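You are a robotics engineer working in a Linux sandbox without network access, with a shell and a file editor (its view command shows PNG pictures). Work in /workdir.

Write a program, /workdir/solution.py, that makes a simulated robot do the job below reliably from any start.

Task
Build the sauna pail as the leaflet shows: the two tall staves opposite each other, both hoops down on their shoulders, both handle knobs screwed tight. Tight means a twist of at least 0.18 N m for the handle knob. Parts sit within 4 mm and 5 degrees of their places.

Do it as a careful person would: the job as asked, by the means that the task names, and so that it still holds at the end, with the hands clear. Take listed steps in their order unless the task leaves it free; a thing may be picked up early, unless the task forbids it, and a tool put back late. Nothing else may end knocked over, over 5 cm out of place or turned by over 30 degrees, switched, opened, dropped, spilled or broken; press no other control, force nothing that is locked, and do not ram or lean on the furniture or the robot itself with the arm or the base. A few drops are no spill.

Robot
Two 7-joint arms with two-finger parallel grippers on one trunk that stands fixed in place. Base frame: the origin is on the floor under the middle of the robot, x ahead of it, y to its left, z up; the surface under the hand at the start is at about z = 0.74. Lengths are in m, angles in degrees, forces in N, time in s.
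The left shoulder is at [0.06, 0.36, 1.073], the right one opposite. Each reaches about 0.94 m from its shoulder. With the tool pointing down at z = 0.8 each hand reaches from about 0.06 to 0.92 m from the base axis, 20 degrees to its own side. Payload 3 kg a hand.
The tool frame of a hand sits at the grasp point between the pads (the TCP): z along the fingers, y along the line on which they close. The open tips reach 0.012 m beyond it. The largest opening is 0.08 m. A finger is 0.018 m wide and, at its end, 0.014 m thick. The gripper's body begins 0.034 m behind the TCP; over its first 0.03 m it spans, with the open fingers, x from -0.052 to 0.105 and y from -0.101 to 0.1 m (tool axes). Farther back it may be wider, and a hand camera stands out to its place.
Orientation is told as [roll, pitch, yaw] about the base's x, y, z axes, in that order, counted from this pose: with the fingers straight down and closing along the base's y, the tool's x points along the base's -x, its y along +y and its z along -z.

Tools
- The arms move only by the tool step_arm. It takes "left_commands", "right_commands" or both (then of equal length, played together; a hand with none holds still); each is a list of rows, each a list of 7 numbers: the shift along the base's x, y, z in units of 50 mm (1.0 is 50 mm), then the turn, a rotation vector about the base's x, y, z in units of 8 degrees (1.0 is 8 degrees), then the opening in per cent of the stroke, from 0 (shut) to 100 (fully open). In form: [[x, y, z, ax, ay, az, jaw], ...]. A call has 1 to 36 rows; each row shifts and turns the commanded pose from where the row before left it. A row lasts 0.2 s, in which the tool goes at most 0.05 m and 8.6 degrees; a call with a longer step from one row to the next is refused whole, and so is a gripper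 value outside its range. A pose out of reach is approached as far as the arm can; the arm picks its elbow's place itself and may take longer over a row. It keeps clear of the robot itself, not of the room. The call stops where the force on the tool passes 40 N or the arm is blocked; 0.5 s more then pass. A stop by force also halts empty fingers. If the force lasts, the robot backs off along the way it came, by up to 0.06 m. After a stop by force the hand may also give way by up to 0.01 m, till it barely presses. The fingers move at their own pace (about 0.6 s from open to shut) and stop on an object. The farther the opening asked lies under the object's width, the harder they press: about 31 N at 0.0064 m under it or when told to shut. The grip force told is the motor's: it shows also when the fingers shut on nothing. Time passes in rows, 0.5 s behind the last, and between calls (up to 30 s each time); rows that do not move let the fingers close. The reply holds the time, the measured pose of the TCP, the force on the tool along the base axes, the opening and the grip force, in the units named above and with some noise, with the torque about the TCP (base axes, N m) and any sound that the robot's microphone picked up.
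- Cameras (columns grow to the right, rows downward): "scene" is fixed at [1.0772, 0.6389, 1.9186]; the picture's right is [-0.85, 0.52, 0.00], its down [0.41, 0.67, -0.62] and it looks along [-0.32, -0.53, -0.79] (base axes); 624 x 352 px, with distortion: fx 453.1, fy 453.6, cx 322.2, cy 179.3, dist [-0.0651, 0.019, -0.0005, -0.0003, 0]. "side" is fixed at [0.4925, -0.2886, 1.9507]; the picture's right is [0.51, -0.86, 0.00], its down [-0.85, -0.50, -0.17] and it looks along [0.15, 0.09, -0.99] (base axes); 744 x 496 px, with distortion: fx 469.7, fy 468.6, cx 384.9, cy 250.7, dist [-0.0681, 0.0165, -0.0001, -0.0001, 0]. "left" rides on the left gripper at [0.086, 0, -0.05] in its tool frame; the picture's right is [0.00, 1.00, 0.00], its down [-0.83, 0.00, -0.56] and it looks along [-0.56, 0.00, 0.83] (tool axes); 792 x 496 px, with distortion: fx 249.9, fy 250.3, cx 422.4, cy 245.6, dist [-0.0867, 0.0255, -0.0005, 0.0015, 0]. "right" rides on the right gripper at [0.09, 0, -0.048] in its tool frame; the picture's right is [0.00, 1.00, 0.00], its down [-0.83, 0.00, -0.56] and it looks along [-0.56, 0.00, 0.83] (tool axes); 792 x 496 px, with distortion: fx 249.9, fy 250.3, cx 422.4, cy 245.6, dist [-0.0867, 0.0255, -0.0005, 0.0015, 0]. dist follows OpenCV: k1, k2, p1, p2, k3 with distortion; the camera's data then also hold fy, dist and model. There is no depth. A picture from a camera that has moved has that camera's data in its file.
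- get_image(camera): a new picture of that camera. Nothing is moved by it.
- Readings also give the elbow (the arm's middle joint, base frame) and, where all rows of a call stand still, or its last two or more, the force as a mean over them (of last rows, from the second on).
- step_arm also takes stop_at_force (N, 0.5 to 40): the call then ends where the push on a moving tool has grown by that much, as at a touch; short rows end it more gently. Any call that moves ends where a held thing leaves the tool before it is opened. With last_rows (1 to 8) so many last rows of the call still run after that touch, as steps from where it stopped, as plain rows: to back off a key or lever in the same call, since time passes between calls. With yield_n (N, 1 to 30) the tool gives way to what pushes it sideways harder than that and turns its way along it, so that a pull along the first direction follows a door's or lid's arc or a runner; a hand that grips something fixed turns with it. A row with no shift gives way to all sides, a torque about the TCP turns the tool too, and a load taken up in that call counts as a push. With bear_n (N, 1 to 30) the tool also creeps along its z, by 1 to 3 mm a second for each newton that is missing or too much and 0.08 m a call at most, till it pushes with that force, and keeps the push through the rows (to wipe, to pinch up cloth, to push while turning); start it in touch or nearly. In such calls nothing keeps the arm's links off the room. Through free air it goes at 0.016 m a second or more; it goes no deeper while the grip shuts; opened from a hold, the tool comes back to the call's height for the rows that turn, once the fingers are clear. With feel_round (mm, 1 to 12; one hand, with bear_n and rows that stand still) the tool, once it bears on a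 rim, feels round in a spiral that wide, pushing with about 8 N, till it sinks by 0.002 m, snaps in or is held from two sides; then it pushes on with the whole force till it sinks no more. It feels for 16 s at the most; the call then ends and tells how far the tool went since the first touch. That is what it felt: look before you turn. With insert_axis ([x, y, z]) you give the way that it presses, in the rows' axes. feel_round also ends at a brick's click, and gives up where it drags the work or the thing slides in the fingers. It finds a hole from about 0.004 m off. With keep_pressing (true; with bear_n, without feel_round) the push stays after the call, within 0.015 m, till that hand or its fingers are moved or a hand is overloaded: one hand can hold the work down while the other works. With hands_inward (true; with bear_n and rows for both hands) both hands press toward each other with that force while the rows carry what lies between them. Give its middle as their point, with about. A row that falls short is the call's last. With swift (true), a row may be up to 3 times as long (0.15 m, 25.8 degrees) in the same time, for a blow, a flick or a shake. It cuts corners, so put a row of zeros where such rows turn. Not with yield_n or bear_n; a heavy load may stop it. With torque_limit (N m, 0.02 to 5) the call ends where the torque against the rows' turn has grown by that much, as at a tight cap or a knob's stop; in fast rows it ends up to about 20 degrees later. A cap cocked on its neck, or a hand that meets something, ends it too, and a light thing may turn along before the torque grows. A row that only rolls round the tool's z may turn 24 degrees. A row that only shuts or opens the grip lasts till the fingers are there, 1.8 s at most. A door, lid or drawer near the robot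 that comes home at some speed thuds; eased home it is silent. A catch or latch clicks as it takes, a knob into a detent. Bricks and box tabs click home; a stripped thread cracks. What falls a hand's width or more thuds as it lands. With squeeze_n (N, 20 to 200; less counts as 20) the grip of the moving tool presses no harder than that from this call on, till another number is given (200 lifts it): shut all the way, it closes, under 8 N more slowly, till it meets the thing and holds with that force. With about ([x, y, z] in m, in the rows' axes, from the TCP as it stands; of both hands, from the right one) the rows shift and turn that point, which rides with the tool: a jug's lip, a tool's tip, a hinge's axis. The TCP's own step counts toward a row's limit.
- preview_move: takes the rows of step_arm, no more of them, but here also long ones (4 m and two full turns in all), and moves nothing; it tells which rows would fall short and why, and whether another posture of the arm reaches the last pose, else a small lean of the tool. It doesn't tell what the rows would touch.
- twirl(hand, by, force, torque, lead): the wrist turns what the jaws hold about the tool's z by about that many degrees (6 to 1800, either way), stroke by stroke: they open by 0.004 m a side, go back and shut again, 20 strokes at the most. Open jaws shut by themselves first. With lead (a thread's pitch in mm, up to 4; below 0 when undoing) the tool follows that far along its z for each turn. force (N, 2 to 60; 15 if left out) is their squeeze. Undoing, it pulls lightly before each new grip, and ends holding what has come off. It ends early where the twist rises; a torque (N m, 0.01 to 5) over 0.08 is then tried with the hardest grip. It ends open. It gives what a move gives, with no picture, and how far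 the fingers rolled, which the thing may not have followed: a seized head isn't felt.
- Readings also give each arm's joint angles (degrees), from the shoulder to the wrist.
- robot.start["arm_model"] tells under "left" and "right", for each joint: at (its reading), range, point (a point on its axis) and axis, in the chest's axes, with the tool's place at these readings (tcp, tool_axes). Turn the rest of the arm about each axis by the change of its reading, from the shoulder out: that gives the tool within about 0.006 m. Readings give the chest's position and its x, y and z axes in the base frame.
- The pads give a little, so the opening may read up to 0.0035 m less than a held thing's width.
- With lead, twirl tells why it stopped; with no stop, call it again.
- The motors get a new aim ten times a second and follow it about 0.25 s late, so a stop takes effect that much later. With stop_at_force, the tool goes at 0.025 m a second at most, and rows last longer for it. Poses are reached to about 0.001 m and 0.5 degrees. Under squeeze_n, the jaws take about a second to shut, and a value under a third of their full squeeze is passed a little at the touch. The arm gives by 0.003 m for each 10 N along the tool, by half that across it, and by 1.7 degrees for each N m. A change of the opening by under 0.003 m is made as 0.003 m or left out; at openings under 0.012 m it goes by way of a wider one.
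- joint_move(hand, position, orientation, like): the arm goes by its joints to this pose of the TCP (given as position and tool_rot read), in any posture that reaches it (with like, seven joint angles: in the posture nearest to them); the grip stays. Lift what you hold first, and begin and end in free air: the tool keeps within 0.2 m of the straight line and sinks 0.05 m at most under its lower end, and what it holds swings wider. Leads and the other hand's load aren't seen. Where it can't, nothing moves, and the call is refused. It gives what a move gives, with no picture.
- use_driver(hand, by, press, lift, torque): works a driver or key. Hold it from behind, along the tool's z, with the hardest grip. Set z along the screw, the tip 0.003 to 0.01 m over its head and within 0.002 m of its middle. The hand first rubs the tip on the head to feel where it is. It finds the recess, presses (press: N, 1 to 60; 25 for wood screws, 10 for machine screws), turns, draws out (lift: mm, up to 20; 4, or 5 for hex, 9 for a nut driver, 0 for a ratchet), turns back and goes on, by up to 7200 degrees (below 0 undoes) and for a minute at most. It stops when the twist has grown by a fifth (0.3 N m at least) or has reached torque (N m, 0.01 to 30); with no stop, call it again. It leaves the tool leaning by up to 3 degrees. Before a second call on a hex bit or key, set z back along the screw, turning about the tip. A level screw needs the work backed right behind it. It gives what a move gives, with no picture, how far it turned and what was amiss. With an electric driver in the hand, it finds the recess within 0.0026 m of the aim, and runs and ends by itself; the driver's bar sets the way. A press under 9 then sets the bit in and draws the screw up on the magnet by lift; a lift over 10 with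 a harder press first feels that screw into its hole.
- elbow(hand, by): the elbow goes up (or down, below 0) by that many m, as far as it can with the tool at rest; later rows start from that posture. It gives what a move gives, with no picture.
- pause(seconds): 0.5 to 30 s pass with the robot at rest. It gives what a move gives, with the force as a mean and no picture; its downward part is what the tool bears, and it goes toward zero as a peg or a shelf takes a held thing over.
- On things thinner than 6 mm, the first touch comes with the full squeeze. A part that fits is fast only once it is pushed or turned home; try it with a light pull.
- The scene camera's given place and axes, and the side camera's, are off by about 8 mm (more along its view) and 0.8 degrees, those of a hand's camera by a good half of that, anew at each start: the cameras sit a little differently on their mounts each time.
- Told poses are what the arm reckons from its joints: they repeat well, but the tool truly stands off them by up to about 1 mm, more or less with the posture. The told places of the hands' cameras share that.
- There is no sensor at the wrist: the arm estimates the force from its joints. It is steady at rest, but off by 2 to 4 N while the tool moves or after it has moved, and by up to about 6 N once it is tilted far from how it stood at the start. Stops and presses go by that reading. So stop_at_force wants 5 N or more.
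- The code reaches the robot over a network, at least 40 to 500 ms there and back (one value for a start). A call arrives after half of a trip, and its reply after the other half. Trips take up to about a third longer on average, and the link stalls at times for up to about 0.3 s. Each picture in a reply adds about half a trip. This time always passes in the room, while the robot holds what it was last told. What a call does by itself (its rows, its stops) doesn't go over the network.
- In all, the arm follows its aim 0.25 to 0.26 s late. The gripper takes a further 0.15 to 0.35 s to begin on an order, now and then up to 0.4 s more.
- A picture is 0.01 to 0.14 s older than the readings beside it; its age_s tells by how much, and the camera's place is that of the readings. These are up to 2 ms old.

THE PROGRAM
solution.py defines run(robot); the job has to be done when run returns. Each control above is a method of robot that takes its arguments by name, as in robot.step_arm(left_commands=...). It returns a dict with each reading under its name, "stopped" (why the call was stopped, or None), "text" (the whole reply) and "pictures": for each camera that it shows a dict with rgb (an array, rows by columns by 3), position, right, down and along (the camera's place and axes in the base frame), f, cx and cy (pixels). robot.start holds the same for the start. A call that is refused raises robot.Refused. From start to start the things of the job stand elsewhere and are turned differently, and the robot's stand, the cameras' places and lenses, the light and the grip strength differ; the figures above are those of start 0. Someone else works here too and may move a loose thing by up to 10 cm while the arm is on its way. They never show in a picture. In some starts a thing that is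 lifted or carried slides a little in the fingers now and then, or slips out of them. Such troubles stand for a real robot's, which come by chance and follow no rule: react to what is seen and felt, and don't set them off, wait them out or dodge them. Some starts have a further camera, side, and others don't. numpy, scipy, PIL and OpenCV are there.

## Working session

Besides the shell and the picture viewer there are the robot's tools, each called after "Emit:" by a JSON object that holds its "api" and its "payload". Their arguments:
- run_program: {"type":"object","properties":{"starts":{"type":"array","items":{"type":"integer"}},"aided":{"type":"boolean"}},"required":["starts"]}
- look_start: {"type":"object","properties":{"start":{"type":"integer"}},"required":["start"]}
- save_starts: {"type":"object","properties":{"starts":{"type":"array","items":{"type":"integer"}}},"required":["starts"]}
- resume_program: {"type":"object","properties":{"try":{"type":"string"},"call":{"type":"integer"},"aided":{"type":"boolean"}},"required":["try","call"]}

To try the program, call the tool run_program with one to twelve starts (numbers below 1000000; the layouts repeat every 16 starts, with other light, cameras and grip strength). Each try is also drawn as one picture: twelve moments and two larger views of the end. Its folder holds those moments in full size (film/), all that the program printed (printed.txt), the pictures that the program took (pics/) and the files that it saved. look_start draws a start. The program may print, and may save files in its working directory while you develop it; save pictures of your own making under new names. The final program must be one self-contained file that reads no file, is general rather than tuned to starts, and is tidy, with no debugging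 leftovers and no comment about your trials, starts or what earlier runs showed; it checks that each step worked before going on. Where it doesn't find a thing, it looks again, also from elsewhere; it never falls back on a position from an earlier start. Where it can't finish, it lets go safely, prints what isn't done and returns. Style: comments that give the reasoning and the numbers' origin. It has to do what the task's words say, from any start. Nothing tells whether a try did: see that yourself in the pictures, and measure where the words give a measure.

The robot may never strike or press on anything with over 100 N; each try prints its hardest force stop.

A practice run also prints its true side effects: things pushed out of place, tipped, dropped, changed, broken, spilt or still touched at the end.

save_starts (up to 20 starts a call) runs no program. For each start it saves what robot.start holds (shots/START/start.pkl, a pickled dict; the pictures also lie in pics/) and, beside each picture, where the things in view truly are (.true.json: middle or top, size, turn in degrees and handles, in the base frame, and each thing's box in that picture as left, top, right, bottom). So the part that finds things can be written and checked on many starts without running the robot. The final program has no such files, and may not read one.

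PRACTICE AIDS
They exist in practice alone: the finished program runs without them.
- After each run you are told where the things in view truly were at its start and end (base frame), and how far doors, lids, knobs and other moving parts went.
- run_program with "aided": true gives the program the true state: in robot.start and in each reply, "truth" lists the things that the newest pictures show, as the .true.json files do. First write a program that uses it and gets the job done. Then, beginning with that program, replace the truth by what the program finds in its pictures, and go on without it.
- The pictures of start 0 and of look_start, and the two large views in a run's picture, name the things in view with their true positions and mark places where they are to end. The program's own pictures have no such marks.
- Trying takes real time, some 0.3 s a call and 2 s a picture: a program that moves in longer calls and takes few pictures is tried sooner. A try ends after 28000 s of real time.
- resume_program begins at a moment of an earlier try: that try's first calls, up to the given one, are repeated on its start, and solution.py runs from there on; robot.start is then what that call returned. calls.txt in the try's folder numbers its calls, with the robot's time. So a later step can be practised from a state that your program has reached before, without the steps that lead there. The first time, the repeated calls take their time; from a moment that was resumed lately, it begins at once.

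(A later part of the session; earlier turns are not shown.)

View /workdir/v/a.png

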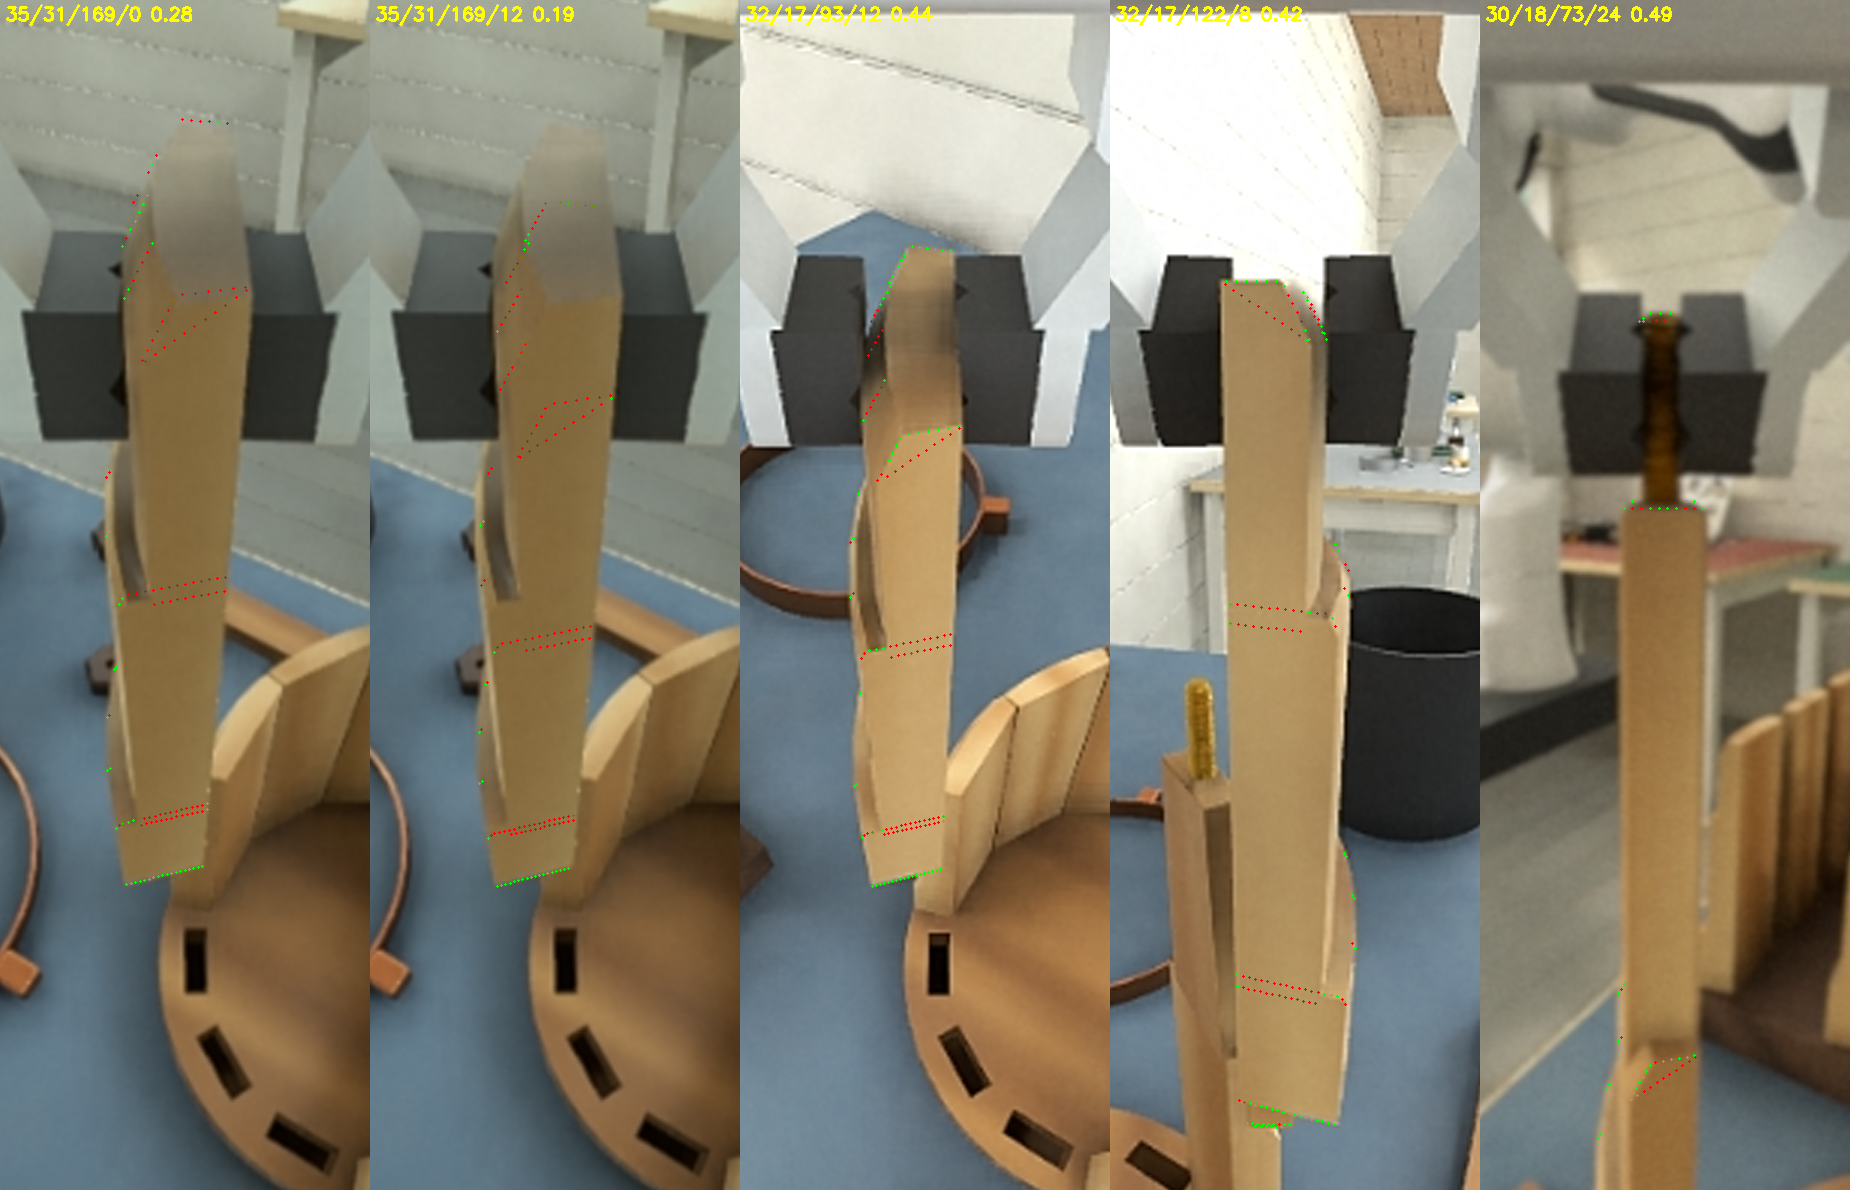

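```bash
cd /workdir; wc -l dev/src/*; cat dev/src/10_geometry.py dev/src/20_kit.py
```

```text
  250 dev/src/10_geometry.py
   99 dev/src/20_kit.py
  324 dev/src/30_vision.py
  197 dev/src/40_arm.py
  350 dev/src/50_bench.py
  543 dev/src/60_job.py
   12 dev/src/90_run.py
 1775 total
import itertools
from collections import namedtuple
from contextlib import suppress

import cv2
import numpy as np
from scipy.spatial import ConvexHull
from scipy.spatial.transform import Rotation

# ------------------------------------------------------------------ frames
# Poses are 4 x 4 matrices in the base frame, lengths in m, angles in degrees.

TOLERANCE, TURN_TOLERANCE = 0.004, 5.0  # the task's
UP = np.array([0.0, 0.0, 1.0])
FINGERS_DOWN = np.diag([-1.0, 1.0, -1.0, 1.0])  # the tool's axes at zero roll, pitch and yaw


def frame(position=(0, 0, 0), yaw=0.0, pitch=0.0, roll=0.0):
    pose = np.eye(4)
    pose[:3, :3] = Rotation.from_euler("xyz", [roll, pitch, yaw], degrees=True).as_matrix()
    pose[:3, 3] = position
    return pose


def tool(position, yaw=0.0, lean=0.0, roll=0.0):
    """A tool pose. It leans about the closing line; below 0 the camera's side is the low one."""
    return frame(position, yaw, lean, roll) @ FINGERS_DOWN


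def tool_angles(pose):
    """Yaw, lean and roll, as tool() takes them."""
    return Rotation.from_matrix((pose @ FINGERS_DOWN)[:3, :3]).as_euler("xyz", degrees=True)[::-1]


def upright(pose):
    """The tool pose with the same closing line that leans least."""
    across = pose[:3, 1]
    down = unit(across * across[2] - UP)
    pose = pose.copy()
    pose[:3, :3] = np.array([np.cross(across, down), across, down]).T
    return pose


def backed(pose, by):
    """The tool pose as nearly straight above as the fingers can slide off what is between them."""
    return shifted(pose, -by * upright(pose)[:3, 2])


def inverse(pose):
    back = np.eye(4)
    back[:3, :3] = pose[:3, :3].T
    back[:3, 3] = -pose[:3, :3].T @ pose[:3, 3]
    return back


def carry(pose, points):
    return np.asarray(points, float) @ pose[:3, :3].T + pose[:3, 3]


def shifted(pose, by):
    pose = pose.copy()
    pose[:3, 3] += by
    return pose


def placed(pose, position):
    return shifted(pose, position - pose[:3, 3])


def twist(step):
    """The pose of a small step: a shift in m, then a rotation vector in radians."""
    pose = np.eye(4)
    pose[:3, :3] = Rotation.from_rotvec(step[3:]).as_matrix()
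    pose[:3, 3] = step[:3]
    return pose


def unit(vectors):
    return vectors / (np.linalg.norm(vectors, axis=-1, keepdims=True) + 1e-12)


def heading(angle):
    return np.array([np.cos(np.radians(angle)), np.sin(np.radians(angle)), 0.0])


def bearing(vector):
    return np.degrees(np.arctan2(vector[1], vector[0]))


def wrap(angle, period=360.0):
    return (angle + period / 2) % period - period / 2


def yaw_of(pose):
    return bearing(pose[:3, 0])


def tilt_of(pose):
    return np.degrees(np.arccos(np.clip(pose[2, 2], -1, 1)))


def apart(a, b):
    """Distance and angle between two poses."""
    turn = Rotation.from_matrix(a[:3, :3] @ b[:3, :3].T).magnitude()
    return np.linalg.norm(a[:3, 3] - b[:3, 3]), np.degrees(turn)


# ------------------------------------------------------------------ solids
# One model of each thing serves both to find it in pictures and to keep clear of it.

def prism(outline, low, high):
    return [(x, y, z) for x, y in outline for z in (low, high)]


def box(xs, ys, zs):
    return list(itertools.product(xs, ys, zs))


def circle(radius, count=48, x=0.0, y=0.0):
    return [(x + radius * c, y + radius * s) for c, s, _ in map(heading, np.arange(count) * 360 / count)]


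class Shape:
    """A union of convex solids, each given by its corners. Holes are (anticlockwise outline,
    height) on a face that looks up; only their rims are modelled."""

    def __init__(self, solids, holes=(), spacing=0.004):
        self.solids = [np.array(corners, float) for corners in solids]
        planes, edges = [], []
        for corners in self.solids:
            hull = ConvexHull(corners)
            _, first = np.unique(np.round(hull.equations, 5) + 0.0, axis=0, return_index=True)
            planes.append(hull.equations[first])
            for face, others in enumerate(hull.neighbors):
                for k, other in enumerate(others):
                    sides = hull.equations[[face, other], :3]
                    if face < other and sides[0] @ sides[1] < 0.9999:
                        edges.append((*corners[np.delete(hull.simplices[face], k)], *sides, False))
        for outline, z in holes:
            rim = np.c_[outline, np.full(len(outline), z)]
            for a, b in zip(rim, np.roll(rim, -1, axis=0)):
                edges.append((a, b, UP, unit(np.cross(UP, b - a)), True))
        samples = []
        for a, b, one, two, hole in edges:
            count = max(1, round(np.linalg.norm(b - a) / spacing))
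            samples += [np.r_[a + (b - a) * (k + 0.5) / count, unit(b - a), one, two, hole]
                        for k in range(count)]
        samples = np.array(samples)
        self.points, self.tangents, self.one, self.two = (samples[:, k:k + 3] for k in (0, 3, 6, 9))
        self.hole = samples[:, 12] > 0
        self.planes = np.vstack(planes).astype(np.float32)
        self.starts = np.cumsum([0] + [len(p) for p in planes[:-1]])
        self.corners = np.vstack(self.solids)
        self.low, self.high = self.corners.min(axis=0), self.corners.max(axis=0)
        self.box = np.array(box(*zip(self.low, self.high)))
        dense = np.vstack([self.corners, self.points])
        self.skin = dense[np.unique(np.round(dense / 0.004), axis=0, return_index=True)[1]]

    def distance(self, points):
        """How far each point lies outside; a lower bound, and exact in front of a face."""
        beyond = points.astype(np.float32) @ self.planes[:, :3].T + self.planes[:, 3]
        return np.maximum.reduceat(beyond, self.starts, axis=1).min(axis=1)

    def nearest(self, points, within):
        points = points[((points > self.low - within) & (points < self.high + within)).all(axis=1)]
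        return min(within, float(self.distance(points).min())) if len(points) else within

    def first_hit(self, origin, rays):
        """The multiple of each ray at which it meets the shape; infinite where it passes by."""
        hits = np.full(len(rays), np.inf)
        ends = (np.array([self.low, self.high]) - origin)[:, None] / np.where(rays == 0, 1e-9, rays)
        near = ends.min(axis=0).max(axis=1) <= ends.max(axis=0).min(axis=1)
        rate = (rays[near] @ self.planes[:, :3].T).astype(np.float32)
        rate[rate == 0] = 1e-9
        at = -(self.planes[:, :3] @ origin + self.planes[:, 3]).astype(np.float32) / rate
        enter = np.maximum.reduceat(np.where(rate < 0, at, -np.inf), self.starts, axis=1)
        leave = np.minimum.reduceat(np.where(rate > 0, at, np.inf), self.starts, axis=1)
        hits[near] = np.where((enter < leave) & (enter > 0), enter, np.inf).min(axis=1)
        return hits


class Place:
    """A pose that counts from a parent, if it has one: a thing to sit in or on, or a hand."""

    def __init__(self, local, parent=None):
        self.local, self.parent = local, parent

    @property
    def pose(self):
        return self.local if self.parent is None else self.parent.pose @ self.local

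    @pose.setter
    def pose(self, pose):
        local = pose.copy() if self.parent is None else inverse(self.parent.pose) @ pose
        local[:3, :3] = Rotation.from_matrix(local[:3, :3]).as_matrix()  # or rounding errors would build up
        self.local = local

    @property
    def position(self):
        return self.pose[:3, 3]


class Thing(Place):
    def __init__(self, name, shape, local, parent=None):
        super().__init__(local, parent)
        self.name, self.shape = name, shape

    @property
    def place(self):
        return Place(self.local, self.parent)

    @place.setter
    def place(self, place):
        self.local, self.parent = place.local, place.parent

    def excess(self, seat):
        """How far its highest-standing corner is over where it would be on the seat."""
        return (carry(self.pose, self.shape.corners) - carry(seat.pose, self.shape.corners))[:, 2].max()

    def rests_on(self, seat):
        shift, turn = apart(self.pose, seat.pose)
        return max(shift, self.excess(seat)) < TOLERANCE and turn < TURN_TOLERANCE


class Room:
    """Some things as they stand now, to try many poses against."""

    def __init__(self, things):
        self.things = list(things)
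        self.poses = [thing.pose for thing in self.things]
        boxes = np.array([carry(p, t.shape.box) for t, p in zip(self.things, self.poses)]).reshape(-1, 8, 3)
        self.low, self.high = boxes.min(axis=1), boxes.max(axis=1)

    def gaps(self, bodies, within=0.03):
        """For each thing, the free space to the nearest of the (shape, pose) pairs, up to `within`."""
        gaps = np.full(len(self.things), within)
        for shape, pose in bodies:
            corners = carry(pose, shape.corners)
            near = (self.low - within < corners.max(axis=0)) & (self.high + within > corners.min(axis=0))
            for k in np.flatnonzero(near.all(axis=1)):
                other, between = self.things[k].shape, inverse(self.poses[k]) @ pose
                gaps[k] = min(gaps[k], other.nearest(carry(between, shape.skin), within),
                              shape.nearest(carry(inverse(between), other.skin), within))
        return gaps

    def first_hit(self, origin, rays):
        hits = np.full(len(rays), np.inf)
        for thing, pose in zip(self.things, self.poses):
            hits = np.minimum(hits, thing.shape.first_hit(carry(inverse(pose), origin), rays @ pose[:3, :3]))
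        return hits


# ------------------------------------------------------------------ the kit
# The parts' own dimensions, measured on close pictures of them; good to about 0.5 mm.

TABLE = 0.74
TABLE_TOP = np.array([(0.52, -0.85), (1.1, 0.45)])  # its near right and far left corner
BOTTOM_HEIGHT = 0.028
SLOT_RADIUS = 0.0795  # of the twelve slots, and so of the tenons, studs and the bar's holes
TENON = 0.020
SHOULDERS, STAVE_HEIGHT, NECK_HEIGHT, STUD_HEIGHT = (0.0305, 0.0905), 0.125, 0.195, 0.218  # above the tenon
RACK_HEIGHT, RACK_ROWS, RACK_PITCH = 0.027, 0.066, 0.053
LINER_RADIUS, LINER_HEIGHT = 0.071, 0.139
BAR_HEIGHT, KNOB_HEIGHT = 0.014, 0.020


def on_table(pose):
    return frame((*pose[:2, 3], TABLE), yaw_of(pose))


def stave_shape(tall):
    """The origin is where the tenon meets the body; x points out of the pail."""

    def section(radius, z):
        # A twelfth of the ring, less 0.6 mm a side, flat on the inside.
        half = 15 - np.degrees(0.0006 / radius)
        arc = [radius * heading(a) + [-SLOT_RADIUS, 0, z] for a in np.linspace(-half, half, 5)]
        return arc + box([-0.0054], (-0.0194, 0.0194), [z])

    def step(radius, low, high, chamfer):
        return section(radius, low) + section(radius, high - 1.8 * chamfer) + section(radius - chamfer, high)

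    tenon = box((-0.0046, 0.0046), (-0.0127, 0.0127), (0.001, 0.0034 - TENON)) + box((-0.003, 0.003), (-0.011, 0.011), [-TENON])
    body = [step(0.0945, 0, SHOULDERS[0], 0.001), step(0.0902, 0.028, SHOULDERS[1], 0.001), step(0.0862, 0.088, STAVE_HEIGHT, 0.0032)]
    return Shape([tenon] + body + NECK.solids * tall)


def ledges(tall):
    """The short edges across a stave's two sides, as pairs of ends: at its top, its upper shoulder and its neck."""
    top, chamfer, foot, shoulder = (radius * heading(14.6) + (-SLOT_RADIUS, 0, z) for radius, z in (
        (0.083, STAVE_HEIGHT), (0.0862, STAVE_HEIGHT - 0.0058), (0.0862, SHOULDERS[1]), (0.0892, SHOULDERS[1])))
    ends = [((-0.0054, 0.0194, STAVE_HEIGHT), top), (top, chamfer), (foot, shoulder)]
    ends += [box((-0.0054, 0.0046), [0.0126], [NECK_HEIGHT]), box((-0.002, 0.002), [0.002], [STUD_HEIGHT])] * tall
    return np.vstack([ends, np.array(ends) * (1, -1, 1)])


def tube(radius, wall, height, count):
    outer, inner = circle(radius, count), circle(radius - wall, count)
    return [prism([outer[k - 1], outer[k], inner[k - 1], inner[k]], 0, height) for k in range(count)]


def hoop_shape(radius, height):
    """The two ears lie along x."""
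    ears = [box((s * (radius - 0.001), s * (radius + 0.018)), (-0.0068, 0.0068), (0, height)) for s in (-1, 1)]
    return Shape(tube(radius, 0.002, height, 48) + ears, spacing=0.006)


def knob_shape():
    """Three pairs of lobes, one of them along x, on a brass collar."""
    solids = [prism(circle(0.009, 16), 0, 0.0065)]
    for axis in (0, 60, 120):
        solids.append([0.009 * heading(axis + end) + radius * heading(axis + end + a) + z * UP
                       for end in (0, 180) for a in range(-75, 76, 30)
                       for radius, z in ((0.0062, 0.0062), (0.0062, 0.0181), (0.0043, KNOB_HEIGHT))])
    return Shape(solids, [(circle(0.0034, 16), KNOB_HEIGHT)])


SLOTS = [frame(SLOT_RADIUS * heading(30 * k) + BOTTOM_HEIGHT * UP, 30 * k) for k in range(12)]
RACK_SLOTS = [frame((row * RACK_ROWS, (k - 2.5) * RACK_PITCH, RACK_HEIGHT)) for row in (0.5, -0.5) for k in range(6)]
SLOT_OUTLINE = [(0.0049, -0.0134, 0), (0.0049, 0.0134, 0), (-0.0049, 0.0134, 0), (-0.0049, -0.0134, 0)]

NECK = Shape([box((-0.0054, 0.0046), (-0.0166, 0.0166), [0.119]) + box((-0.0054, 0.0046), (-0.0126, 0.0126), [NECK_HEIGHT]),
              prism(circle(0.003, 10), NECK_HEIGHT - 0.001, STUD_HEIGHT - 0.001) + prism(circle(0.0022, 10), NECK_HEIGHT, STUD_HEIGHT)])
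SHORT, TALL = stave_shape(False), stave_shape(True)
LEDGES = {SHORT: ledges(False), TALL: ledges(True)}
BOTTOM = Shape([prism(circle(0.095, 72), 0, BOTTOM_HEIGHT)],
               [(carry(slot, SLOT_OUTLINE)[:, :2], BOTTOM_HEIGHT) for slot in SLOTS])
RACK = Shape([box((-0.0513, 0.0513), (-0.1588, 0.1588), (0, RACK_HEIGHT))],
             [(carry(slot, SLOT_OUTLINE)[:, :2], RACK_HEIGHT) for slot in RACK_SLOTS], spacing=0.006)
WIDE_HOOP, NARROW_HOOP = hoop_shape(0.093, 0.024), hoop_shape(0.089, 0.014)
LINER = Shape(tube(LINER_RADIUS, 0.003, LINER_HEIGHT, 36) + [prism(circle(0.069, 12), 0, 0.003)], spacing=0.008)
BAR = Shape([box((-0.097, 0.097), (-0.013, 0.013), (0, BAR_HEIGHT))],
            [(circle(0.0041, 16, x), BAR_HEIGHT) for x in (-SLOT_RADIUS, SLOT_RADIUS)])
KNOB = knob_shape()

# The hand in its tool frame, after the robot's description and the hands' pictures of each other.
HAND = Shape([box((-0.020, 0.020), (-0.102, 0.102), [-0.035]) + box((-0.032, 0.032), (-0.102, 0.102), (-0.085, -0.1)),
              box((-0.053, -0.02), (-0.018, 0.018), (-0.047, -0.085)),  # plug
              box([0.025], (-0.008, 0.008), (-0.08, -0.1)) + box([0.085], (-0.008, 0.008), (-0.062, -0.082)),  # stalk
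              [(x, y, z) for x, z in ((0.074, -0.062), (0.096, -0.044), (0.112, -0.066), (0.09, -0.085))
               for y in (-0.013, 0.013)],  # camera
              prism(circle(0.045, 12), -0.1, -0.155),  # flange
              prism(circle(0.03, 8, -0.048, -0.048) + circle(0.04, 8), -0.108, -0.14)], spacing=0.006)
# One finger, with its pad's face at y = 0.
FINGER = Shape([box((-0.009, 0.009), (0, 0.009), [0.0115]) + box((-0.009, 0.009), (0, 0.014), (0.004, -0.011)),
                box((-0.009, 0.009), (0.007, 0.015), [-0.002]) + box((-0.0105, 0.0105), (0.002, 0.028), [-0.036])])
# Round the wrist's centre: x points to the flange, or to the elbow; y is the axis of joint 6.
WRIST = Shape([box((-0.05, 0.135), (-0.055, 0.055), (-0.056, 0.082))], spacing=0.02)
FOREARM = Shape([box((-0.055, 0.38), (-0.06, 0.13), (-0.055, 0.055))], spacing=0.02)
```

```bash
cd /workdir; cat dev/src/30_vision.py
```

```text
# ------------------------------------------------------------------ vision
# Things are found roughly by their colour against the blue table, then exactly by laying their
# model's outline on the edges in the pictures.

class View:
    """One picture of a hand's camera."""

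    def __init__(self, picture, arm):
        self.arm, self.lens = arm, picture
        self.told, self.tool = camera_pose(picture), arm.pose
        self.hand = [Thing("hand", shape, pose) for shape, pose in arm.hand_bodies(arm.pose, arm.width)]
        self.rgb = cv2.GaussianBlur(picture["rgb"].astype(np.float32), (0, 0), 0.7)
        self.carved = None

    @property
    def pose(self):
        return self.told @ self.arm.mount

    def project(self, points):
        """Pixels (column, row) of points in the base frame, by OpenCV's lens model."""
        local = carry(inverse(self.pose), points)
        x, y = np.moveaxis(np.clip(local[..., :2] / np.maximum(local[..., 2:], 1e-3), -3, 3), -1, 0)
        k1, k2, p1, p2, k3 = self.lens["dist"]
        r2 = x * x + y * y
        gain = 1 + r2 * (k1 + r2 * (k2 + r2 * k3))
        return np.stack([self.lens["f"] * (x * gain + 2 * p1 * x * y + p2 * (r2 + 2 * x * x)) + self.lens["cx"],
                         self.lens["fy"] * (y * gain + 2 * p2 * x * y + p1 * (r2 + 2 * y * y)) + self.lens["cy"]], -1)

    def shows(self, points):
        """Which points are in the picture, short of its border and of the gripper's body, which
        fills the last tenth of the rows."""
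        pixels = self.project(points)
        rows, columns = self.rgb.shape[:2]
        ahead = carry(inverse(self.pose), points)[..., 2] > 0.02
        return ahead & (pixels > 6).all(axis=-1) & (pixels < (columns - 6, rows - 6)).all(axis=-1)

    def outline(self, group, things):
        """The visible samples of the group's outlines and hole rims: point, tangent, outward
        direction, and what lies beyond (TABLE_BEYOND...)."""
        eye, found = self.pose[:3, 3], []
        for thing in group:
            shape, pose = thing.shape, self.pose_of(thing)
            rays = shape.points - carry(inverse(pose), eye)
            front = [(rays * side).sum(axis=1) < 0 for side in (shape.one, shape.two)]
            keep = np.where(shape.hole, front[0], front[0] != front[1])
            outward = unit(np.cross(shape.tangents, rays))
            outward *= np.sign((outward * (shape.one + shape.two)).sum(axis=1))[:, None]
            outward[shape.hole] = shape.two[shape.hole]
            kind = np.where(shape.hole, HOLE_BEYOND, LIGHT_BEYOND if shape is LINER else TABLE_BEYOND)
            found.append(np.c_[carry(pose, shape.points), shape.tangents @ pose[:3, :3].T, outward @ pose[:3, :3].T, kind][keep])
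        found = np.vstack(found)
        found = found[self.shows(found[:, :3])]
        # Rays that pass beside a sample tell whether it is hidden and what it stands against, then
        # whether it borders on a mere crack, and last whether it only just peeps out from behind something.
        others = [t for t in things if t not in group]
        for among, aside, least in ((things, 0.0006, 0.006), (things, 0.0025, 0.006), (others, -0.002, -0.001)):
            room = Room([Thing(t.name, t.shape, self.pose_of(t)) for t in among] + self.hand)
            rays, hole = found[:, :3] + aside * found[:, 6:9] - eye, found[:, 9] == HOLE_BEYOND
            beyond = (room.first_hit(eye, rays) - 1) * np.linalg.norm(rays, axis=1)
            if aside > 0:
                landing = eye[:2] + rays[:, :2] * (TABLE - eye[2]) / np.minimum(rays[:, 2:], -1e-6)
                free = np.isinf(beyond) & ((landing > TABLE_TOP[0]) & (landing < TABLE_TOP[1])).all(axis=1)
                found[~(free | hole), 9] = THING_BEYOND
            found = found[beyond > np.where(hole, -0.001, least)]
        # An edge that is seen end on gets no more say than the pixels that it covers.
        found = found[np.unique(self.project(found[:, :3]) // 2, axis=0, return_index=True)[1]]
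        return found[:, :3], found[:, 3:6], found[:, 6:9], found[:, 9].astype(int)

    def pose_of(self, thing):
        """Where a thing is in this picture: a held one has moved on with the hand since."""
        return self.tool @ thing.local if thing.parent is self.arm else thing.pose

    def edges(self, points, tangents, outward, kind, reach):
        """Seeks the edge within `reach` across each sample. Gives how far off it lies (px), how
        the sample's pixel follows its point (px per m), and the edge's contrast."""
        pixels = self.project(points)
        along = unit(self.project(points + 1e-4 * tangents) - pixels)
        across = np.c_[-along[:, 1], along[:, 0]]
        slope = np.stack([((self.project(points + step) - pixels) * across).sum(axis=1)
                          for step in 1e-4 * np.eye(3)], axis=1) / 1e-4
        sense = np.sign((slope * outward).sum(axis=1))[:, None]
        across, slope = across * sense, slope * sense
        step = np.maximum(np.linalg.norm(slope, axis=1) * reach, 2.0) / 10
        offsets = step[:, None] * np.arange(-11, 12)
        half = np.maximum(step, 1.0)[:, None]
        inner, outer = (sample(self.rgb, pixels[:, None] + (offsets + s * half)[..., None] * across[:, None])
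                        for s in (-1, 1))
        change = outer - inner
        # From wood to the table the colour turns bluer, which it doesn't to a shaded face.
        # A hole is simply darker, and whatever lies round the black liner is lighter or bluer.
        light = np.linalg.norm(inner[..., ::2], axis=2).mean(axis=1, keepdims=True) + 10
        bluer = (outer[..., 2] * inner[..., 0] - inner[..., 2] * outer[..., 0]) / light + 0.1 * change[..., 2]
        contrast = np.choose(kind[:, None], [bluer, -0.5 * change[..., 0], 0.3 * np.linalg.norm(change, axis=2),
                                             change.mean(axis=2) + np.abs(change[..., 2] - change[..., 0])])
        middle = contrast[:, 1:-1]
        peaks = (middle >= contrast[:, :-2]) & (middle > contrast[:, 2:])
        best = np.argmax(peaks * middle * np.exp(-0.005 * np.arange(-10, 11) ** 2), axis=1)
        each = np.arange(len(best))
        a, b, c = (contrast[each, best + k] for k in range(3))
        off = step * (best - 10 + np.clip(0.5 * (a - c) / np.minimum(a - 2 * b + c, -1e-6), -0.5, 0.5))
        return off, slope, b * peaks[each, best]

    def materials(self):
        """Per pixel, from 0 to 1: not the table (or hidden by the hand), wood or copper, black."""
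        if self.carved is None:
            # The table is the bluest thing at its height; its colour takes out the camera's cast.
            spots = np.dstack([GRID, np.full(GRID.shape[:2], TABLE)])[::8, ::8]
            red, _, blue = sample(self.rgb, self.project(spots))[self.shows(spots)].T + 5
            ratio = np.percentile(blue / red, 80)
            light = np.median(blue[blue / red > 0.95 * ratio])
            red, blue = self.rgb[..., 0] * ratio / 1.36, self.rgb[..., 2]
            hue = (blue - red) / (blue + red + 20)  # 0.14 on the table, 0 on grey, under -0.15 on wood
            warm, dark = np.clip((-0.06 - hue) / 0.1, 0, 1), np.clip((0.55 - blue / light) / 0.15, 0, 1)
            solid, black = np.maximum(np.clip((0.08 - hue) / 0.05, 0, 1), dark), dark * (1 - warm)
            self.carved = cv2.dilate(np.dstack([solid, warm, black]).astype(np.float32), np.ones((3, 3)))
            for part in self.hand:
                corners = carry(part.pose, part.shape.skin)
                self.paint(self.carved, corners[self.shows(corners)], (1, 0, 0), 7)
        return self.carved

    def paint(self, image, corners, colour, margin):
        """Fills the convex outline of the corners, and so many pixels round it."""
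        if self.shows(corners).any():
            hull = cv2.convexHull(self.project(corners).astype(np.int32))
            cv2.fillConvexPoly(image, hull, colour)
            cv2.polylines(image, [hull], True, colour, 2 * margin + 1)

    def surprise(self, things, material):
        """Per pixel: 1 where that material shows beside all these things, -2 where the table shows."""
        like = self.materials()[..., material].copy()
        for thing in things:
            for solid in thing.shape.solids:
                self.paint(like, carry(thing.pose, solid), 0, 2)
        return cv2.GaussianBlur(like - 2 * (1 - self.materials()[..., 0]), (0, 0), 1)

    def ledges(self, stave, things):
        """How many more of the visible points on a stave's ledges have an edge on them than have none."""
        one, two = np.repeat(carry(stave.pose, LEDGES[stave.shape]), 3, axis=0).transpose(1, 0, 2)
        points = one + (two - one) * np.resize([0.25, 0.5, 0.75], (len(one), 1))
        rays = points - self.pose[:3, 3]
        beyond = (Room(things + self.hand).first_hit(self.pose[:3, 3], rays) - 1) * np.linalg.norm(rays, axis=1)
        contrast = self.edges(points, unit(two - one), stave.pose[:3, 2], np.array([THING_BEYOND]), 0.0015)[2]
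        faint = (0.6 * FAINT) ** 2  # two faces of the same wood differ less than two things do
        return ((contrast ** 2 - faint) / (contrast ** 2 + faint))[self.shows(points) & (beyond > -0.001)].sum()


TABLE_BEYOND, HOLE_BEYOND, THING_BEYOND, LIGHT_BEYOND = range(4)
WARM, BLACK = 1, 2
FAINT = 5.0  # grey levels; the cameras' grain stays under this


def camera_pose(picture):
    pose = frame(picture["position"])
    pose[:3, :3] = Rotation.from_matrix(np.array([picture[k] for k in ("right", "down", "along")]).T).as_matrix()
    return pose


def sample(image, pixels, outside=0):
    pixels = pixels.astype(np.float32)
    return cv2.remap(image, pixels[..., 0], pixels[..., 1], cv2.INTER_LINEAR, borderValue=outside)


def spread(shift, turn):
    """How far a pose may be off, as one standard deviation: three shifts in mm, three turns in degrees."""
    return np.r_[np.array(shift) / 1000, np.radians(turn)]


STANDING = spread((10, 10, 0.5), (0.1, 0.1, 10))
MOUNT = spread((8, 8, 8), (0.5, 0.5, 0.5))  # after the robot's description


def fit(thing, views, things, freedom=STANDING, reach=0.004, pivot=None, calibrate=False):
    """Moves the thing, with what rests on it, till its outline lies on the pictures' edges. It turns
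    about the pivot (else its own origin). With `calibrate` the camera's mount is fitted too."""
    group = [t for t in things if thing in (t, t.parent)]
    pivot = thing.pose if pivot is None else pivot
    scale = np.r_[freedom, MOUNT if calibrate else []]
    total = np.zeros(len(scale))

    def levers(points, slope, about):
        return np.c_[slope @ about[:3, :3], np.cross(points - about[:3, 3], slope) @ about[:3, :3]]

    for now in np.geomspace(reach, 0.001, 3 + int(reach / 0.002)):
        rows, offs, weights, widths = [], [], [], []
        for view in views:
            points, tangents, outward, kind = view.outline(group, things)
            if len(points):
                off, slope, contrast = view.edges(points, tangents, outward, kind, now)
                rows.append(np.c_[levers(points, slope, pivot), -levers(points, slope, view.pose)][:, :len(scale)])
                offs.append(off)
                weights.append(np.clip(contrast / FAINT - 1, 0, 1) * np.where(kind == THING_BEYOND, 0.4, 1))
                widths.append(np.maximum(0.5, np.linalg.norm(slope, axis=1) * now / 4))
        if not rows:
            return
        rows, offs, weights, widths = (np.concatenate(a) for a in (rows, offs, weights, widths))
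        rows = rows * scale
        # Neighbouring samples share their errors: all count as no more than 80 independent ones.
        weights = weights * min(1, 80 * len(views) / (weights.sum() + 1e-9))
        step = np.zeros(len(scale))
        for _ in range(12):
            weighted = rows.T * (weights / (widths ** 2 + (offs - rows @ step) ** 2))  # Cauchy's weights
            step = np.linalg.solve(weighted @ rows + np.eye(len(scale)), weighted @ offs - total)
        total += step
        step = step * scale
        thing.pose = pivot @ twist(step[:6]) @ inverse(pivot) @ thing.pose
        pivot = pivot @ twist(step[:6])
        if calibrate:
            views[0].arm.mount = views[0].arm.mount @ twist(step[6:])


def match(group, views, things):
    """The share of the group's visible outline that has an edge on it, and the number of samples.
    Edges against other things count less, as they may be faint, or be the other thing's."""
    good = count = 0
    for view in views:
        points, tangents, outward, kind = view.outline(group, things)
        if len(points):
            off, slope, contrast = view.edges(points, tangents, outward, kind, 0.002)
            found = (np.abs(off) < np.maximum(1.5, 0.0012 * np.linalg.norm(slope, axis=1))) & (contrast > 1.5 * FAINT)
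            weights = np.where(kind == THING_BEYOND, 0.25, 1)
            good += weights @ found
            count += weights.sum()
    return good / max(count, 1), count


CELL = 0.002
GRID = np.stack(np.meshgrid(np.arange(0.35, 1.1, CELL), np.arange(-0.85, 0.55, CELL), indexing="ij"), axis=-1)


def filled(views, points, material):
    """For each point, how surely no picture shows the table through it, and how surely it is then
    filled by that material."""
    solid, like = 1.0, 0.0
    for view in views:
        values = sample(view.materials(), np.where(view.shows(points)[..., None], view.project(points), -9), (1, 0, 0))
        solid, like = np.minimum(solid, values[..., 0]), np.maximum(like, values[..., material])
    return solid, solid * like


def bare_table(views, things):
    """The cells of GRID that have nothing on them but these things, and lie 12 mm from all else."""
    points = np.dstack([GRID, np.full(GRID.shape[:2], TABLE)])
    bare = (filled(views, points, WARM)[0] < 0.5) | inside(things, points + 0.002 * UP, 0.012)
    bare = cv2.morphologyEx(bare.astype(np.uint8), cv2.MORPH_CLOSE, np.ones((15, 15)))  # what they hide
    return cv2.erode(bare, np.ones((13, 13)), borderValue=0)


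def candidates(group, views, material, yaws, others, count=4):
    """The likeliest poses of a group on the table, as it would stand if turned by one of the yaws
    and shifted. Two level cuts through it are matched against what the pictures leave filled."""
    origin = group[0].position * (1, 1, 0)
    corners = np.vstack([carry(t.pose, t.shape.corners) for t in group]) - origin
    size = int(np.linalg.norm(corners[:, :2], axis=1).max() / CELL) + 9
    patch = CELL * (np.moveaxis(np.indices((2 * size + 1,) * 2), 0, -1) - size)
    shadow = np.zeros(patch.shape[:2], np.uint8)
    for thing in group:
        for solid in thing.shape.solids:
            cells = np.round((carry(thing.pose, solid) - origin)[:, 1::-1] / CELL + size).astype(np.int32)
            cv2.fillConvexPoly(shadow, cv2.convexHull(cells), 1)
    away = cv2.distanceTransform(1 - shadow, cv2.DIST_L2, 3) * CELL
    ring = (away > 0.004) & (away < 0.014)
    scores, pairs = 0, []
    for share in (0.3, 0.9):
        z = TABLE + share * (corners[:, 2].max() - TABLE)
        points = np.dstack([GRID, np.full(GRID.shape[:2], z)])
        cut = inside(group, np.dstack([patch, np.full(patch.shape[:2], z)]) + origin, 0.0012)
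        solid, like = filled(views, points, material) * ~inside(others, points, 0.003)
        pairs += [(like, cut / cut.sum()), (solid, ring / -ring.sum())]
    for seen, template in pairs:
        turned = (cv2.warpAffine(template, cv2.getRotationMatrix2D((size, size), yaw, 1), template.shape) for yaw in yaws)
        scores = scores + np.array([cv2.filter2D(seen.astype(np.float32), -1, t) for t in turned])
    best, poses = scores.max(axis=0), []
    for _ in range(count):
        cell = np.unravel_index(best.argmax(), best.shape)
        if best[cell] < 0.2:  # a perfect match makes 2
            break
        poses.append(frame((*GRID[cell], 0), yaws[scores[:, cell[0], cell[1]].argmax()]) @ shifted(group[0].pose, -origin))
        best[np.linalg.norm(GRID - GRID[cell], axis=2) < 0.025] = 0
    return poses


def fallen_candidates(thing, views, material, others, top, count=12):
    """The likeliest poses of a thing that may lie or lean anyhow: where it accounts for most of what
    the others don't. Random poses are tried, and the best 60 are shaken ever more finely."""
    surprises = [view.surprise(others, material) for view in views]
    random = np.random.default_rng(0)
    middle = thing.shape.skin.mean(axis=0)
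    body = random.choice(thing.shape.skin, 80) - middle
    radii = np.sqrt(body.var(axis=0).sum() - body.var(axis=0))  # of gyration, about its three axes

    def score(points):
        total = sum(sample(surprise, view.project(points)) for view, surprise in zip(views, surprises))
        return np.where((points[..., 2] < TABLE - 0.002) | inside(others, points, -0.002), -len(views), total)

    def rate(turns, places):
        return score(body @ turns.transpose(0, 2, 1) + places[:, None]).mean(axis=1)

    cells = GRID[::4, ::4][top[::4, ::4] > 0]
    spots = np.array([np.c_[cells, np.full(len(cells), TABLE + z)] for z in np.arange(0.005, 0.25, 0.01)])
    spots = spots.reshape(-1, 3)[np.argsort(-score(spots).ravel())[:200]]
    turns = Rotation.from_quat(random.normal(size=(12000, 4))).as_matrix()
    places = random.choice(spots, len(turns)) - (turns @ random.choice(body, len(turns))[..., None])[..., 0]
    best = np.argsort(-rate(turns, places))[:60]
    for size in np.geomspace(0.02, 0.0015, 30):
        shake = size * random.normal(size=(60 * 30, 6)) * random.random((60 * 30, 1))
        shake[::30] = 0
        turns = np.repeat(turns[best], 30, axis=0) @ Rotation.from_rotvec(shake[:, 3:] / radii).as_matrix()
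        places = np.repeat(places[best], 30, axis=0) + shake[:, :3]
        rates = rate(turns, places)
        best = 30 * np.arange(60) + rates.reshape(60, 30).argmax(axis=1)
    best = sorted(best, key=lambda k: -rates[k])[:count]
    return [shifted(twist(np.r_[-turns[k] @ middle, Rotation.from_matrix(turns[k]).as_rotvec()]), places[k]) for k in best if rates[k] > 0]


def inside(things, points, margin):
    flat, found = points.reshape(-1, 3), np.zeros(points[..., 0].size, bool)
    for thing in things:
        local = carry(inverse(thing.pose), flat)
        near = ((local > thing.shape.low - margin) & (local < thing.shape.high + margin)).all(axis=1)
        if near.any():
            found[near] |= thing.shape.distance(local[near]) < margin
    return found.reshape(points.shape[:-1])
```

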